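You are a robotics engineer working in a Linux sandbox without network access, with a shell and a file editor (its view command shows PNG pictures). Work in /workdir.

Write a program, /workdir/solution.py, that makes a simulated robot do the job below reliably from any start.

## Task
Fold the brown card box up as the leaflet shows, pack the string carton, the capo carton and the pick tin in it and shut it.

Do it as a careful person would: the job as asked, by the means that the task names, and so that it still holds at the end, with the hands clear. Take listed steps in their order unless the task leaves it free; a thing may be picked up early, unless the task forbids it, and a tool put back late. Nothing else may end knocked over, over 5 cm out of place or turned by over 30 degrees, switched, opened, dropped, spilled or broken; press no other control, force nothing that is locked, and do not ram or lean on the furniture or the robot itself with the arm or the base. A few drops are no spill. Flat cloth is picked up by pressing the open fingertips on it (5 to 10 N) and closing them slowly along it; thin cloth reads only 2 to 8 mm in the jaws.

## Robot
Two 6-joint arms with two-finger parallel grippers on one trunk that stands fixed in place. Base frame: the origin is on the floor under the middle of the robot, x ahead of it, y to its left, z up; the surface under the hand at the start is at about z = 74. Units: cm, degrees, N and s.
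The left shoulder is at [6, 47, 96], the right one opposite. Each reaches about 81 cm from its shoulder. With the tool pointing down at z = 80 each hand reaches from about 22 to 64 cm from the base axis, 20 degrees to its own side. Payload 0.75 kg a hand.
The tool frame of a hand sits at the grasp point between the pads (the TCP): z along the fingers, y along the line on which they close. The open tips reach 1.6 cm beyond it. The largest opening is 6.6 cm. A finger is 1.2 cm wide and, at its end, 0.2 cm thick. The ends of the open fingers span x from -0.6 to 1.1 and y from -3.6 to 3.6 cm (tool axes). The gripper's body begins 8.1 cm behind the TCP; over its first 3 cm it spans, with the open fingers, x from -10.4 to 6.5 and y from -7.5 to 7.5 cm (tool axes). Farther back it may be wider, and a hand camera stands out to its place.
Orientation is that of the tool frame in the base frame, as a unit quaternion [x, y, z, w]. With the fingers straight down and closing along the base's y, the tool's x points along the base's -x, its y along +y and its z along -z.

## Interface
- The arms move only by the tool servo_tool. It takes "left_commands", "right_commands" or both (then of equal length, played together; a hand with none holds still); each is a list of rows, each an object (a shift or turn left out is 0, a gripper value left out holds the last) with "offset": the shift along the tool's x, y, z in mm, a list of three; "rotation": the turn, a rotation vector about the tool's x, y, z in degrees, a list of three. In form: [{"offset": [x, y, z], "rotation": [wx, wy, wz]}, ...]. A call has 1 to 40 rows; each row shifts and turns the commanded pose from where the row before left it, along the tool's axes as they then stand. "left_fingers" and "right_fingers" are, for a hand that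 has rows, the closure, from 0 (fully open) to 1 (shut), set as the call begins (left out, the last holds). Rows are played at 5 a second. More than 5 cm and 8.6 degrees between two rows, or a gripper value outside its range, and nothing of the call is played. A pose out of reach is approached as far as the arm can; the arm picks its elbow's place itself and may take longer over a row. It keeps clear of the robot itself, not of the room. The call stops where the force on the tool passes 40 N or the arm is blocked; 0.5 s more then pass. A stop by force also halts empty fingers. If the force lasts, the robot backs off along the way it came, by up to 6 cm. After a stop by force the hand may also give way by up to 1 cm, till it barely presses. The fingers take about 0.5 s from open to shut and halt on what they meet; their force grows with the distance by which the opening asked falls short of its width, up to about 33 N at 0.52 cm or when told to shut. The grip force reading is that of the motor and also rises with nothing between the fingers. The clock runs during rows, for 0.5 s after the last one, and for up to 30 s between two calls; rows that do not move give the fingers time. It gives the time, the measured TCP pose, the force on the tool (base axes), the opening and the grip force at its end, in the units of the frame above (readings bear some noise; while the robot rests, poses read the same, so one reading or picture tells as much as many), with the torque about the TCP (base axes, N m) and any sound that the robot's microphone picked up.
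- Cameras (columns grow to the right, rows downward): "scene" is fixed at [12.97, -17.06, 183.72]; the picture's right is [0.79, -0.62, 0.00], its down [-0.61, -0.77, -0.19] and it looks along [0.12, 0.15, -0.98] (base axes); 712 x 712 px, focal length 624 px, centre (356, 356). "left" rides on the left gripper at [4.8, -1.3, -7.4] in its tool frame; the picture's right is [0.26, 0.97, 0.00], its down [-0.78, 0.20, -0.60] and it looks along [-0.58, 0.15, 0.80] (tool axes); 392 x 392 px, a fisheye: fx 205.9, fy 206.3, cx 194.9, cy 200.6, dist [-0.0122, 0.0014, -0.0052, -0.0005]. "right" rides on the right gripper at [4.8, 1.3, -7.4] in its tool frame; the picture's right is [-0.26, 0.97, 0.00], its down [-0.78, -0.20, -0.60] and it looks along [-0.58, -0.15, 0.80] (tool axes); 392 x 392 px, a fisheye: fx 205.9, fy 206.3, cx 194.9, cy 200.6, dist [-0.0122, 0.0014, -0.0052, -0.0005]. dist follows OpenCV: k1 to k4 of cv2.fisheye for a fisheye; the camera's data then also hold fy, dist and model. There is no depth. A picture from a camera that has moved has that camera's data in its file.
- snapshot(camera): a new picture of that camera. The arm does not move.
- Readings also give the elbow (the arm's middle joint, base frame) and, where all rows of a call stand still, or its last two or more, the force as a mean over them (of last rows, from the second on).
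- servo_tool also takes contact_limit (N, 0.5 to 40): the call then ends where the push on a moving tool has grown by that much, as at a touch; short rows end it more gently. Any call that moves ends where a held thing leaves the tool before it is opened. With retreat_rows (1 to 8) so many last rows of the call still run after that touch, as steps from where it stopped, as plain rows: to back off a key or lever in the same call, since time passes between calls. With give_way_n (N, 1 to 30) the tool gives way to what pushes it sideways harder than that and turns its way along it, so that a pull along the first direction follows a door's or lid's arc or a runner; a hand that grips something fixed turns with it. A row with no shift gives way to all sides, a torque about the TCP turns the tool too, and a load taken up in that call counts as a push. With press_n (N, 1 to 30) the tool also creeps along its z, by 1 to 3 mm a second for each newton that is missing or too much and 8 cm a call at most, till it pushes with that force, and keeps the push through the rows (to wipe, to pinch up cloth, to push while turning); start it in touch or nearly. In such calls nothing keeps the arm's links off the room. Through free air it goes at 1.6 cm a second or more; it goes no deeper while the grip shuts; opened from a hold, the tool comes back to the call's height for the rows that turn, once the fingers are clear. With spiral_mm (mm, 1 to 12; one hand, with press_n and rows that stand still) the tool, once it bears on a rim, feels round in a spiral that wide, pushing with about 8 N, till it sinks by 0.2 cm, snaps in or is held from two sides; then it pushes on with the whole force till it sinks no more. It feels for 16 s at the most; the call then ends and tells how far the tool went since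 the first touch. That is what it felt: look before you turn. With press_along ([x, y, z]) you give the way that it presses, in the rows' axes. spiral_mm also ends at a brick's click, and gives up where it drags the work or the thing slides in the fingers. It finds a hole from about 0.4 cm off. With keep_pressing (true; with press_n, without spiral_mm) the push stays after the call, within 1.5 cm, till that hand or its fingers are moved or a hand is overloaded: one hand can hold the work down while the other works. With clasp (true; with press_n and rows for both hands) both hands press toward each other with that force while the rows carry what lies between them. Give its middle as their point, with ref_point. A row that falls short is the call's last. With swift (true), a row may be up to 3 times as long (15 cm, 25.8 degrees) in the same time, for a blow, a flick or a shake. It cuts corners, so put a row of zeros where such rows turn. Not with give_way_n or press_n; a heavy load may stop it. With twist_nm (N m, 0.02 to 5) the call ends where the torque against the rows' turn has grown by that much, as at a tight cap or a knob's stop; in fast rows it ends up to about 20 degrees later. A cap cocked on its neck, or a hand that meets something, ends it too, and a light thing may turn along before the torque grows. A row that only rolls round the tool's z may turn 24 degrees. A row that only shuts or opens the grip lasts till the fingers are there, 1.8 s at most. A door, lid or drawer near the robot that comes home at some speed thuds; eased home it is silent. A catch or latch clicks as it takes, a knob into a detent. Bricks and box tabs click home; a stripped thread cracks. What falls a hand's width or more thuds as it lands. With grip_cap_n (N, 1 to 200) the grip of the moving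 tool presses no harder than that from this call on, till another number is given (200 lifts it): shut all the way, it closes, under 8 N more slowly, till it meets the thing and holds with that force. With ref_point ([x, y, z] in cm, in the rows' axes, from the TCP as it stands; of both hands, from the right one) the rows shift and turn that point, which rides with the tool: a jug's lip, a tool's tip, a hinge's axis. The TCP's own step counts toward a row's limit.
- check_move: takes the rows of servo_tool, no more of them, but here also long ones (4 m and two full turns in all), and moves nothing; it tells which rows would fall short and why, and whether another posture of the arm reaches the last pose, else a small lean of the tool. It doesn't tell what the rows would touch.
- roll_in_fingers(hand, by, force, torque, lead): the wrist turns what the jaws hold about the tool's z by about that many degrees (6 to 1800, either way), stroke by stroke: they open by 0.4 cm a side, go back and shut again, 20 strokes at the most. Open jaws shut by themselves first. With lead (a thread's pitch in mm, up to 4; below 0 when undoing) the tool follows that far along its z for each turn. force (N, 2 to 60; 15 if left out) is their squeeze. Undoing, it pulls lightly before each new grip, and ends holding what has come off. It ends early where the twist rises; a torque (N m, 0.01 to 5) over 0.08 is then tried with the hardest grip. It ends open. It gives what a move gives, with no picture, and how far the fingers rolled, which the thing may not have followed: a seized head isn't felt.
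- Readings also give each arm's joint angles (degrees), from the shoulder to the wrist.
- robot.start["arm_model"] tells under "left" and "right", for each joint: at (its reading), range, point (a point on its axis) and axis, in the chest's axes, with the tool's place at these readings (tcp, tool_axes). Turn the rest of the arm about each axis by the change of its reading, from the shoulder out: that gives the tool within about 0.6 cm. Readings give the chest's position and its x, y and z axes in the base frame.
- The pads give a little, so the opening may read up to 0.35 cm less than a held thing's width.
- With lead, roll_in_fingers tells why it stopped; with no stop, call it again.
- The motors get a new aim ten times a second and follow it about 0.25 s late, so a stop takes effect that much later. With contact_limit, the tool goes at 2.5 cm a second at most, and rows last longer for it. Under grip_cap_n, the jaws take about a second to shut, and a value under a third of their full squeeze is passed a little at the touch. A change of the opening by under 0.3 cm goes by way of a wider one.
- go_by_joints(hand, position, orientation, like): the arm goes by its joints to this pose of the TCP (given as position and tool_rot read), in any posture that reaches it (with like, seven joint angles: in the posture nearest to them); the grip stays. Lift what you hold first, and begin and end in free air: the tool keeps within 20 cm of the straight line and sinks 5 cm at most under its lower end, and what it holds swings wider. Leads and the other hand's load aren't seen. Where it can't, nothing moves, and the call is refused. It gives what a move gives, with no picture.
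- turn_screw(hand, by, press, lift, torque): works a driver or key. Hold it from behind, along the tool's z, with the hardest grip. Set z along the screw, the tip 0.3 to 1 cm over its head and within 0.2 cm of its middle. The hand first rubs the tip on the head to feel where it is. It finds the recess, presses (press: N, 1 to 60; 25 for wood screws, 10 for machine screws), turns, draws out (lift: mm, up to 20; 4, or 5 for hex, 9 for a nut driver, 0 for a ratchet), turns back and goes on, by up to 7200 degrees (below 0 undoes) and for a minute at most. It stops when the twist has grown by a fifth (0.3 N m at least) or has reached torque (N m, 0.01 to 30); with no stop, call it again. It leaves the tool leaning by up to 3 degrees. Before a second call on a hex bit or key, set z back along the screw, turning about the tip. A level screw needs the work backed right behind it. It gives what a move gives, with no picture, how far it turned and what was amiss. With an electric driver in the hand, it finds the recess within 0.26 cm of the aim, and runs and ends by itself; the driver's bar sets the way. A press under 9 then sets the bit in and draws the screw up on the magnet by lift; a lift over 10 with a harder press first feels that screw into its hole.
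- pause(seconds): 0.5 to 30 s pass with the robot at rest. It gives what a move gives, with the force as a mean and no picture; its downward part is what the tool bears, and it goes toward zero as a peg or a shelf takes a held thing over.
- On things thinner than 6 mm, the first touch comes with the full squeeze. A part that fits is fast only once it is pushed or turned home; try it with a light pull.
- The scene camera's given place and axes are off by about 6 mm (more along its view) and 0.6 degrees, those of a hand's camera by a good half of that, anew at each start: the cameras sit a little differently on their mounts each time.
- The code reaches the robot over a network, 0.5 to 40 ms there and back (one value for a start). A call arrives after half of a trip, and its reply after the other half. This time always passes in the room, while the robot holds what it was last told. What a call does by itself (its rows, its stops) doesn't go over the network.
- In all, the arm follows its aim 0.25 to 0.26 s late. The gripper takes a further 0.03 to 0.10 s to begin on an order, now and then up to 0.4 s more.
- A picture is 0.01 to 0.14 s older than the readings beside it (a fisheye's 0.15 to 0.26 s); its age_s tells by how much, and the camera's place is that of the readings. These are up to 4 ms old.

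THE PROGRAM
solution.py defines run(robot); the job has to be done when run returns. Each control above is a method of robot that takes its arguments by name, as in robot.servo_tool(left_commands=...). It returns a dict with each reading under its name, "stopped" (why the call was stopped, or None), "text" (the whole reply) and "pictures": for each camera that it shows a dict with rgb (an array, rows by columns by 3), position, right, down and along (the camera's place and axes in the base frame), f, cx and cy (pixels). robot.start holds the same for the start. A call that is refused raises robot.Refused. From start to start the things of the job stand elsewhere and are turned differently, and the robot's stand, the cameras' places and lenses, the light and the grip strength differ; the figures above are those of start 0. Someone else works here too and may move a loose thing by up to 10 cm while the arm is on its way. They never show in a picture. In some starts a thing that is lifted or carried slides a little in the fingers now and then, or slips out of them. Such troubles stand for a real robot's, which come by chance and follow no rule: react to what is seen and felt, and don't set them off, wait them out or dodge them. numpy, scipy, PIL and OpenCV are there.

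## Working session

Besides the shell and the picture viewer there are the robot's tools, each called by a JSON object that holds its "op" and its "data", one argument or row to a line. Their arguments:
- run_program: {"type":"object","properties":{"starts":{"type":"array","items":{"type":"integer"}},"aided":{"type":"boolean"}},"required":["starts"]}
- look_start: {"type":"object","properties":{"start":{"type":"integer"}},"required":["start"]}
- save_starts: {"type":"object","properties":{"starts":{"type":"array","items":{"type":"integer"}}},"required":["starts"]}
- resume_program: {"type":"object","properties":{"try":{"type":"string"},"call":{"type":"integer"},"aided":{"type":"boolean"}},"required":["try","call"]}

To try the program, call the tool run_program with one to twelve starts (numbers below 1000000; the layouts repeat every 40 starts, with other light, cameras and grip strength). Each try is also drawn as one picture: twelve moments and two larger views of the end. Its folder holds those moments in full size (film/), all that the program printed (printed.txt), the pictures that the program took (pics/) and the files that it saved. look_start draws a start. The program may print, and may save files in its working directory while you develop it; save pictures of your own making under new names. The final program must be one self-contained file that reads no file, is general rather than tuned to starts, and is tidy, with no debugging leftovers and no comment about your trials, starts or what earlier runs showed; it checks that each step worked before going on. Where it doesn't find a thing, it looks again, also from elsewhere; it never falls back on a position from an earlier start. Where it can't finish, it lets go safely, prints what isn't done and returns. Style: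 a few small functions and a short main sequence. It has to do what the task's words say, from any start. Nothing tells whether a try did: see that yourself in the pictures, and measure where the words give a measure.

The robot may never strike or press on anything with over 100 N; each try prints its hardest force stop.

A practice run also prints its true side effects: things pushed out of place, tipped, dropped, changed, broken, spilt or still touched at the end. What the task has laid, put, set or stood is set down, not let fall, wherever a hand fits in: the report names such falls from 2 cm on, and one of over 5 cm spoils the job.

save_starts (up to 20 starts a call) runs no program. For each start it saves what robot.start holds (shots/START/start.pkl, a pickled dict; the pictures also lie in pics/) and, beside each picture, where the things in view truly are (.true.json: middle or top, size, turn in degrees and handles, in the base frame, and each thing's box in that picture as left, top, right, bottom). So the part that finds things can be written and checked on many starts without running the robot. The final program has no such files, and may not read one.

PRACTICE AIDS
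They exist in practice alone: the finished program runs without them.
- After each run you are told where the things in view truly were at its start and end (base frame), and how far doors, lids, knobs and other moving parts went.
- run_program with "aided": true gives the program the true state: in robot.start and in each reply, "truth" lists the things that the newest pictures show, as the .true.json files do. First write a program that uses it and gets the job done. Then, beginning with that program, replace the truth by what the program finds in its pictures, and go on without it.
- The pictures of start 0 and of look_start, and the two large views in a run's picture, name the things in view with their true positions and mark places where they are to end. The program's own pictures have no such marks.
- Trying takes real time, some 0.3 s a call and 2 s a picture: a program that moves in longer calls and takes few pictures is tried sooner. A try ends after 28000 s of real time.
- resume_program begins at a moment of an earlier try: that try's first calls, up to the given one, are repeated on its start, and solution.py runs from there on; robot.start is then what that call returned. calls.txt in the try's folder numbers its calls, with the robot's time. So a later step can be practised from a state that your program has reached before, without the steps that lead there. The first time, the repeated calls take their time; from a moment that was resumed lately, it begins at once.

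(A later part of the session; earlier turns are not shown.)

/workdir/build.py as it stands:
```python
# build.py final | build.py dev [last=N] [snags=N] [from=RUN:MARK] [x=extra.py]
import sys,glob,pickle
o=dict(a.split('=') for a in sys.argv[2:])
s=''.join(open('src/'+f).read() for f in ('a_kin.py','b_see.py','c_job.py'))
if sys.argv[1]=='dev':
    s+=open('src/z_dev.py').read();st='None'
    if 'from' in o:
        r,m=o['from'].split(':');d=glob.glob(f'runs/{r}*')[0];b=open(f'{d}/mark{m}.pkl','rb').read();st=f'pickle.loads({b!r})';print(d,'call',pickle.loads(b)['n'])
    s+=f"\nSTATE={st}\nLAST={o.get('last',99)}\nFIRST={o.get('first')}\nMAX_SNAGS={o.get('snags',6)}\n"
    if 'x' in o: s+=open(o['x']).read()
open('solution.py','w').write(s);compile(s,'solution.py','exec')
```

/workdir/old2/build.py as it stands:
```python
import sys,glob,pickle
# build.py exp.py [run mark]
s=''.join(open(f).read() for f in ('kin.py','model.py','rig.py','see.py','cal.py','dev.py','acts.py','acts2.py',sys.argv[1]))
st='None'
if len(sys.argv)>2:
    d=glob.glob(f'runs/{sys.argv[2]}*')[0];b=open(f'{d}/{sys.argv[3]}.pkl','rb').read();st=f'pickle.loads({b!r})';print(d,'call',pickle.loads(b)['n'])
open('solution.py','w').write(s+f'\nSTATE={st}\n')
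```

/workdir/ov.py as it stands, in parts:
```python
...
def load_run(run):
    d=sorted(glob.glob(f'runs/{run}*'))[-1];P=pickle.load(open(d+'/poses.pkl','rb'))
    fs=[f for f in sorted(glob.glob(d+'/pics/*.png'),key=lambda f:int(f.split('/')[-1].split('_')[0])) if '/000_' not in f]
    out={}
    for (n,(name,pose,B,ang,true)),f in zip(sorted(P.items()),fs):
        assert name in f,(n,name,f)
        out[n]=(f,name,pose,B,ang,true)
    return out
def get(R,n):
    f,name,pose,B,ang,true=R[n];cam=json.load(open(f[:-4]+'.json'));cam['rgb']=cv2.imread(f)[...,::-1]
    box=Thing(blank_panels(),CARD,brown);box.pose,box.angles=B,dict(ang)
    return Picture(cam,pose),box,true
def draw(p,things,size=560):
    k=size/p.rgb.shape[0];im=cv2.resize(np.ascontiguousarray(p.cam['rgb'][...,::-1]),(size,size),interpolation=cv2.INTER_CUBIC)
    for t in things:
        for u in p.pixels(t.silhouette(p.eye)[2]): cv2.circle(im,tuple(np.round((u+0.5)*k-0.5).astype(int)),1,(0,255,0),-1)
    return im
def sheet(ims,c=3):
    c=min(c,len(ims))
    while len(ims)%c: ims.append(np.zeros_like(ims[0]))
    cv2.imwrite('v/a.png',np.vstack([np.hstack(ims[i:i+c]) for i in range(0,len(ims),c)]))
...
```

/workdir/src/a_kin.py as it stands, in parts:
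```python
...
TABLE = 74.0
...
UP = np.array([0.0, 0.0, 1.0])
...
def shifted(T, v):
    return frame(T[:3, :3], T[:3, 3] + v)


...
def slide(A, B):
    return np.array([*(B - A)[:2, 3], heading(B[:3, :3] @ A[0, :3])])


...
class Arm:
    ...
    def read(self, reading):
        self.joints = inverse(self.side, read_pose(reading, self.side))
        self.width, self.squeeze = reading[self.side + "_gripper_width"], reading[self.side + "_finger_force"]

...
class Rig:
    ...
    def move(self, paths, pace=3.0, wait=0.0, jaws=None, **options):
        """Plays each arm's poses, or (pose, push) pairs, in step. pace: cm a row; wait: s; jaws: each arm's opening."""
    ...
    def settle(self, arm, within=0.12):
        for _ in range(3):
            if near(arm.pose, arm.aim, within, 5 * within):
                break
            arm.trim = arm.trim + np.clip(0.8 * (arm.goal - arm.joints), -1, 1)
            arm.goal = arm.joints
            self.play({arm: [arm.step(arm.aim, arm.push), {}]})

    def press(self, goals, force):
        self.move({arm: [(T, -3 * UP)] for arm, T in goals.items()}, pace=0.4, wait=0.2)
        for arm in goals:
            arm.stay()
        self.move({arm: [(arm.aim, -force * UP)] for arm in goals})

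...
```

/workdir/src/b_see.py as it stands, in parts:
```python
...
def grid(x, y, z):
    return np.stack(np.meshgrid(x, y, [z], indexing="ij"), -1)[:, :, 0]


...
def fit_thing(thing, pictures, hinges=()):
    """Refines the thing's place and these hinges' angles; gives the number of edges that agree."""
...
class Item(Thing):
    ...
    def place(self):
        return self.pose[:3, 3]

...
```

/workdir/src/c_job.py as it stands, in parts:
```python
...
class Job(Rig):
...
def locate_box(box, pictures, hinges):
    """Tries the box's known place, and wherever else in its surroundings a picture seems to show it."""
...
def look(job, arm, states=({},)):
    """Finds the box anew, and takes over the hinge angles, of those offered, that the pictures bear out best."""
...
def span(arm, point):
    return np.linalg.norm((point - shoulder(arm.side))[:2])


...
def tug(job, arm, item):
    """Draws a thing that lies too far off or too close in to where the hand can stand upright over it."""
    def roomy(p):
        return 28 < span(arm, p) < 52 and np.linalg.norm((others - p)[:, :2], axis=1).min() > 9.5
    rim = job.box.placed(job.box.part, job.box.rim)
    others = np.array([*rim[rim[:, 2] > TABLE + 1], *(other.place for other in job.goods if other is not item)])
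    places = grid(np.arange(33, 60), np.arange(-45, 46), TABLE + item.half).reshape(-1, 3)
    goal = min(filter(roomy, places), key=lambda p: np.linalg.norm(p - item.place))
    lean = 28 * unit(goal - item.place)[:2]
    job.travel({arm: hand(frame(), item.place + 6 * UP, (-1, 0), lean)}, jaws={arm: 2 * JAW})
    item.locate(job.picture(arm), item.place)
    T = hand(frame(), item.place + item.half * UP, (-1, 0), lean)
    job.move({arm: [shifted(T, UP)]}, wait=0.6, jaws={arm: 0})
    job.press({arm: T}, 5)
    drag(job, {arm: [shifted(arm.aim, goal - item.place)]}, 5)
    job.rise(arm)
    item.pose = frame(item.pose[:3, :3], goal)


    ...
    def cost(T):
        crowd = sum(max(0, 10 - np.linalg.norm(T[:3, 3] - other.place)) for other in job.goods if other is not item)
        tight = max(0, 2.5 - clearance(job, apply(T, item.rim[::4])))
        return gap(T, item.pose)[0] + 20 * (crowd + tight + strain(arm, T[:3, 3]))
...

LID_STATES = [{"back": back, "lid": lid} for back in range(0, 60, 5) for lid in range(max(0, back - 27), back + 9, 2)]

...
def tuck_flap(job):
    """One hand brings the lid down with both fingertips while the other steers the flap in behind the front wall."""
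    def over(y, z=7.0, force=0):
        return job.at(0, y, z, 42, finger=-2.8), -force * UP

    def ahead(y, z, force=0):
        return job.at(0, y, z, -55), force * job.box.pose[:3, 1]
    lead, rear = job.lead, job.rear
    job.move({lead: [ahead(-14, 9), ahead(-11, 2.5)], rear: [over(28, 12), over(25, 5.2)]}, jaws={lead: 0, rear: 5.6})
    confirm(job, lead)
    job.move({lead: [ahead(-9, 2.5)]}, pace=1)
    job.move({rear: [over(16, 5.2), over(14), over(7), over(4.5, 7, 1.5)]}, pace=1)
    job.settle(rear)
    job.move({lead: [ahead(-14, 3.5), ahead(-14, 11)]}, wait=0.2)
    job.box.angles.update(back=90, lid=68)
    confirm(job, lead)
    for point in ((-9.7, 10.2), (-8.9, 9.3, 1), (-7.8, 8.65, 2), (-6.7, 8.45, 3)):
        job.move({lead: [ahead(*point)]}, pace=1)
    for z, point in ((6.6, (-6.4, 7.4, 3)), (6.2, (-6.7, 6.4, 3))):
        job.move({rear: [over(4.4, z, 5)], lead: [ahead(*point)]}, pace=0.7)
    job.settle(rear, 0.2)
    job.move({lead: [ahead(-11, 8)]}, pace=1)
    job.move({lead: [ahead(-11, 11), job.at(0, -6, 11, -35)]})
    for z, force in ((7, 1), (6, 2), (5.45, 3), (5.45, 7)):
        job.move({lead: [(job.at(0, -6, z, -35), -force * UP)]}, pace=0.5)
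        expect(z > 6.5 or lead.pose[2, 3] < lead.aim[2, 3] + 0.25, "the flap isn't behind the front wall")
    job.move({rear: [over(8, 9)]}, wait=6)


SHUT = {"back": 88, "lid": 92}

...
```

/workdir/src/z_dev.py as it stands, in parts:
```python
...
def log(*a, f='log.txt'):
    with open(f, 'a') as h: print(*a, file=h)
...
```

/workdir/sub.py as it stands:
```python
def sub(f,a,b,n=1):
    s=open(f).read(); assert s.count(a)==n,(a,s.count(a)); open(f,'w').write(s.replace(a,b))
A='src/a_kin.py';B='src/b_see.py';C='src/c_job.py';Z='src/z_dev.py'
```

View /workdir/v/a.png

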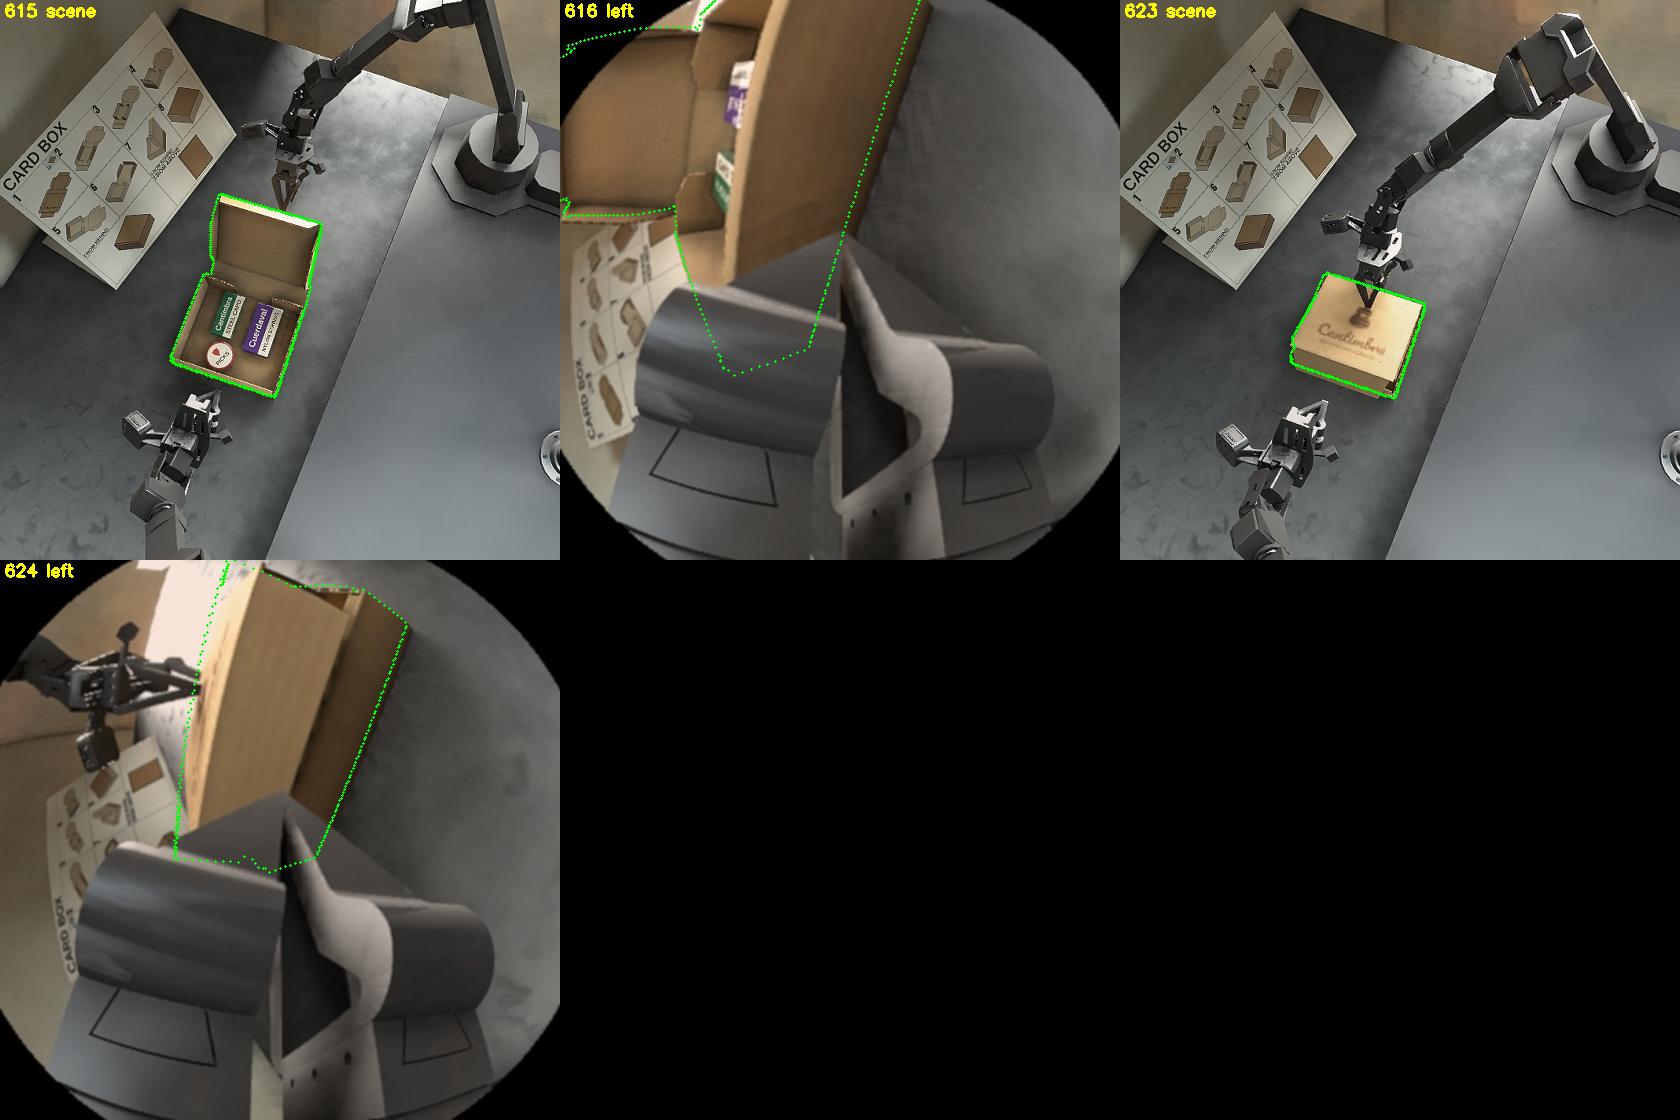

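```bash
cd /workdir && cat > t24.py <<'E'
import sys,re,time
exec(open('ov.py').read().split("if __name__")[0])
class J:
    def picture(s,arm=None): return s.p[1 if arm else 0]
R=load_run('071_start35');j=J();a,box,true=get(R,623);b,_,_=get(R,624);j.p=[a,b];j.box=box
print({k:round(v) for k,v in box.angles.items()});print({k:round(v) for k,v in true.items()})
pose,ang=box.pose,box.angles
hinges=[n for n,v in ang.items() if v]
print(fit_thing(box,j.p,hinges),slide(pose,box.pose),{k:round(v) for k,v in box.angles.items()})
i1=[draw(p,[box],700) for p in j.p]
for p in j.p:
    box.pose,box.angles=pose,ang
    print(fit_thing(box,[p],hinges),slide(pose,box.pose))
box.pose,box.angles=pose,ang
print(locate_box(box,j.p,hinges),slide(pose,box.pose))
sheet([cv2.resize(i1[0][300:560,160:420],(700,700),interpolation=cv2.INTER_CUBIC),i1[1]],2)
E
python3 t24.py
```

```text
{'base': 0, 'front': 88, 'top': 80, 'inner': 100, 'back': 90, 'lid': 68, 'flap': 72, 'near side': 90, 'near wing': 95, 'near front ear': 88, 'near back ear': 88, 'far side': 87, 'far wing': 97, 'far front ear': 88, 'far back ear': 88}
{'far wing': 95, 'front': 90, 'flap': 64, 'top': 78, 'far side': 89, 'far front ear': 90, 'inner': 101, 'lid': 72, 'near side': 89, 'near front ear': 90, 'back': 91, 'far back ear': 93, 'near wing': 91, 'near back ear': 94}
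400 [ 0.01  0.91 -1.15] {'base': 0, 'front': 98, 'top': 80, 'inner': 100, 'back': 83, 'lid': 80, 'flap': 72, 'near side': 89, 'near wing': 96, 'near front ear': 86, 'near back ear': 88, 'far side': 91, 'far wing': 96, 'far front ear': 86, 'far back ear': 88}
290 [-0.05  0.91 -0.88]
120 [-0.16  0.05 -2.54]
400 [ 0.01  0.91 -1.15]
```

View /workdir/v/a.png

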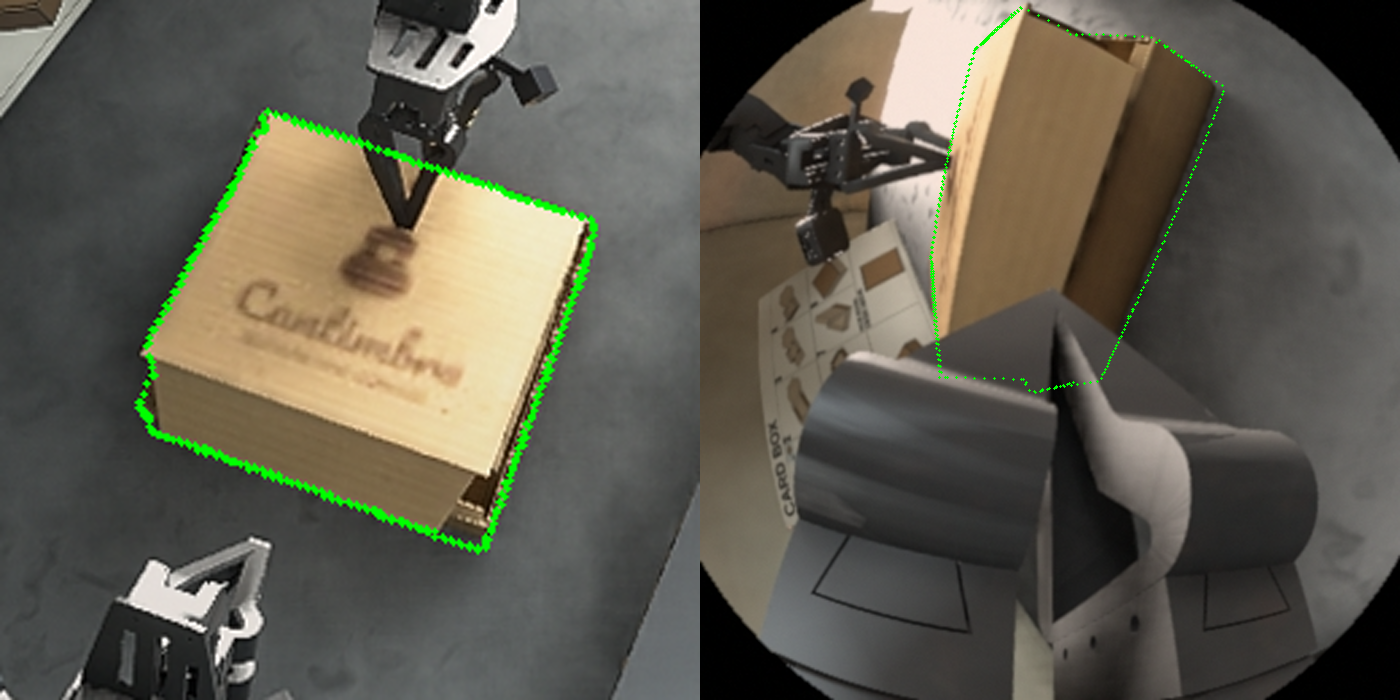

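```bash
cd /workdir && cat > t24.py <<'E'
import sys,re,time
from multiprocessing import Pool
exec(open('ov.py').read().split("if __name__")[0])
class J:
    def picture(s,arm=None): return s.p[1 if arm else 0]
def f(d):
    L=[re.match(r'(\d+) LOOK (\w+):\d+ n=(\d+) moved\[(.*?)\] err\[(.*?)\]',l) for l in open(d+'/log.txt')]
    L=[m for m in L if m and m[2] in('shut_lid','tuck_flap')]
    if len(L)<3: return ''
    try: R=load_run(d[5:])
    except Exception as e: return d+' ?'
    v=lambda s:np.array(s.split(),float)
    n=int(L[2][1]);base=v(L[0][5]);moved,err=v(L[2][4]),v(L[2][5]);out=d[5:]
    if n not in R or n-1 not in R: return d+' ?'
    for flap in (None,60,54):
        j=J();a,box,true=get(R,n-1);b,_,_=get(R,n);j.p=[a,b];j.box=box;pose=box.pose
        if flap: box.angles['flap']=flap
        else: out+=' flap %.0f/%.0f lid %.0f'%(box.angles['flap'],true['flap'],true['lid'])
        look(j,1);out+=' %s'%(slide(pose,box.pose)-moved+err-base)
    return out
with Pool(4) as p: print(*filter(None,p.map(f,sorted(glob.glob('runs/07[01]*')))),sep='\n')
E
nproc; python3 t24.py
```

```text
2
070_start14 flap 66/64 lid 67 [0.03 0.08 0.1 ] [0.03 0.08 0.08] [0.03 0.08 0.08]
070_start15 flap 66/64 lid 71 [0.04 0.33 0.05] [0.04 0.33 0.07] [0.04 0.33 0.07]
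070_start18 flap 64/65 lid 66 [0.05 0.05 0.04] [ 0.08  0.06 -0.02] [ 0.12  0.06 -0.05]
070_start2 flap 64/63 lid 3 [-0.25 -0.28 -0.82] [-0.25 -0.27 -0.82] [-0.26 -0.29 -0.75]
070_start24 flap 64/63 lid 68 [ 0.07  0.06 -0.16] [ 0.07  0.06 -0.15] [ 0.07  0.06 -0.17]
070_start31 flap 62/65 lid 65 [ 0.02  0.09 -0.51] [ 0.02  0.09 -0.52] [ 0.02  0.08 -0.51]
070_start4 flap 65/63 lid 68 [-0.09  0.07 -0.2 ] [-0.09  0.06 -0.2 ] [-0.09  0.06 -0.21]
071_start13 flap 68/66 lid 68 [-0.01  0.09  0.02] [-0.02  0.07 -0.1 ] [ 0.    0.08 -0.15]
071_start19 flap 66/65 lid 67 [-0.05  0.02  0.66] [-0.05  0.03  0.68] [-0.05  0.02  0.68]
071_start21 flap 66/64 lid 64 [-0.05  0.01 -0.35] [-0.05  0.02 -0.35] [-0.05  0.02 -0.34]
071_start24 flap 66/64 lid 66 [-0.05  0.35 -0.12] [-0.05  0.35 -0.14] [-0.05  0.35 -0.12]
071_start35 flap 72/64 lid 72 [ 0.11  1.08 -0.33] [ 0.18  0.06 -0.14] [ 0.18  0.08 -0.16]
071_start39 flap 65/63 lid 67 [-0.07  0.03  0.83] [-0.09  0.03  0.81] [-0.08  0.02  0.82]
071_start8 flap 67/65 lid 67 [-0.11  0.1   0.12] [-0.11  0.1   0.12] [-0.11  0.1   0.12]
```

```bash
cd /workdir && python3 - <<'E'
from sub import *
sub(C,'''    def roomy(p):
        return 28 < span(arm, p) < 52 and np.linalg.norm((others - p)[:, :2], axis=1).min() > 9.5
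''','''    def cost(goal):
        room = np.linalg.norm((np.linspace(item.place, goal, 6)[:, None] - others)[..., :2], axis=-1).min(1)
        return np.linalg.norm(goal - item.place) + np.maximum(0, 9.5 - room) @ [0, 4, 4, 4, 4, 30]
''')
sub(C,'''    places = grid(np.arange(33, 60), np.arange(-45, 46), TABLE + item.half).reshape(-1, 3)
    goal = min(filter(roomy, places), key=lambda p: np.linalg.norm(p - item.place))
''','''    widest = max(45, abs(item.place[1]))
    places = grid(np.arange(33, 60), np.arange(-widest, widest + 0.1), TABLE + item.half).reshape(-1, 3)
    goal = min((p for p in places if 28 < span(arm, p) < 52), key=cost)
''')
sub(C,'''    job.move({arm: [shifted(T, UP)]}, wait=0.6, jaws={arm: 0})
    job.press({arm: T}, 5)
''','''    job.move({arm: [shifted(T, 4 * UP)]}, wait=1, jaws={arm: 0})
    job.move({arm: [shifted(T, 1.2 * UP)]})
    job.settle(arm, 0.25)
    job.press({arm: T}, 5)
''')
sub(C,'job.box.angles.update(back=90, lid=68)','job.box.angles.update(back=90, lid=68, flap=58)')
sub(C,'SHUT = {"back": 88, "lid": 92}','SHUT = {"back": 88, "lid": 92, "flap": 86}')
sub(C,'LID_STATES = [{"back": back, "lid": lid} for back in range(0, 60, 5) for lid in range(max(0, back - 27), back + 9, 2)]','''LID_STATES = [{"back": back, "lid": lid, "flap": 64}
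              for back in range(0, 60, 5) for lid in range(max(0, back - 27), back + 9, 2)]''')
E
python3 build.py dev snags=6
```

```text
(no output)
```

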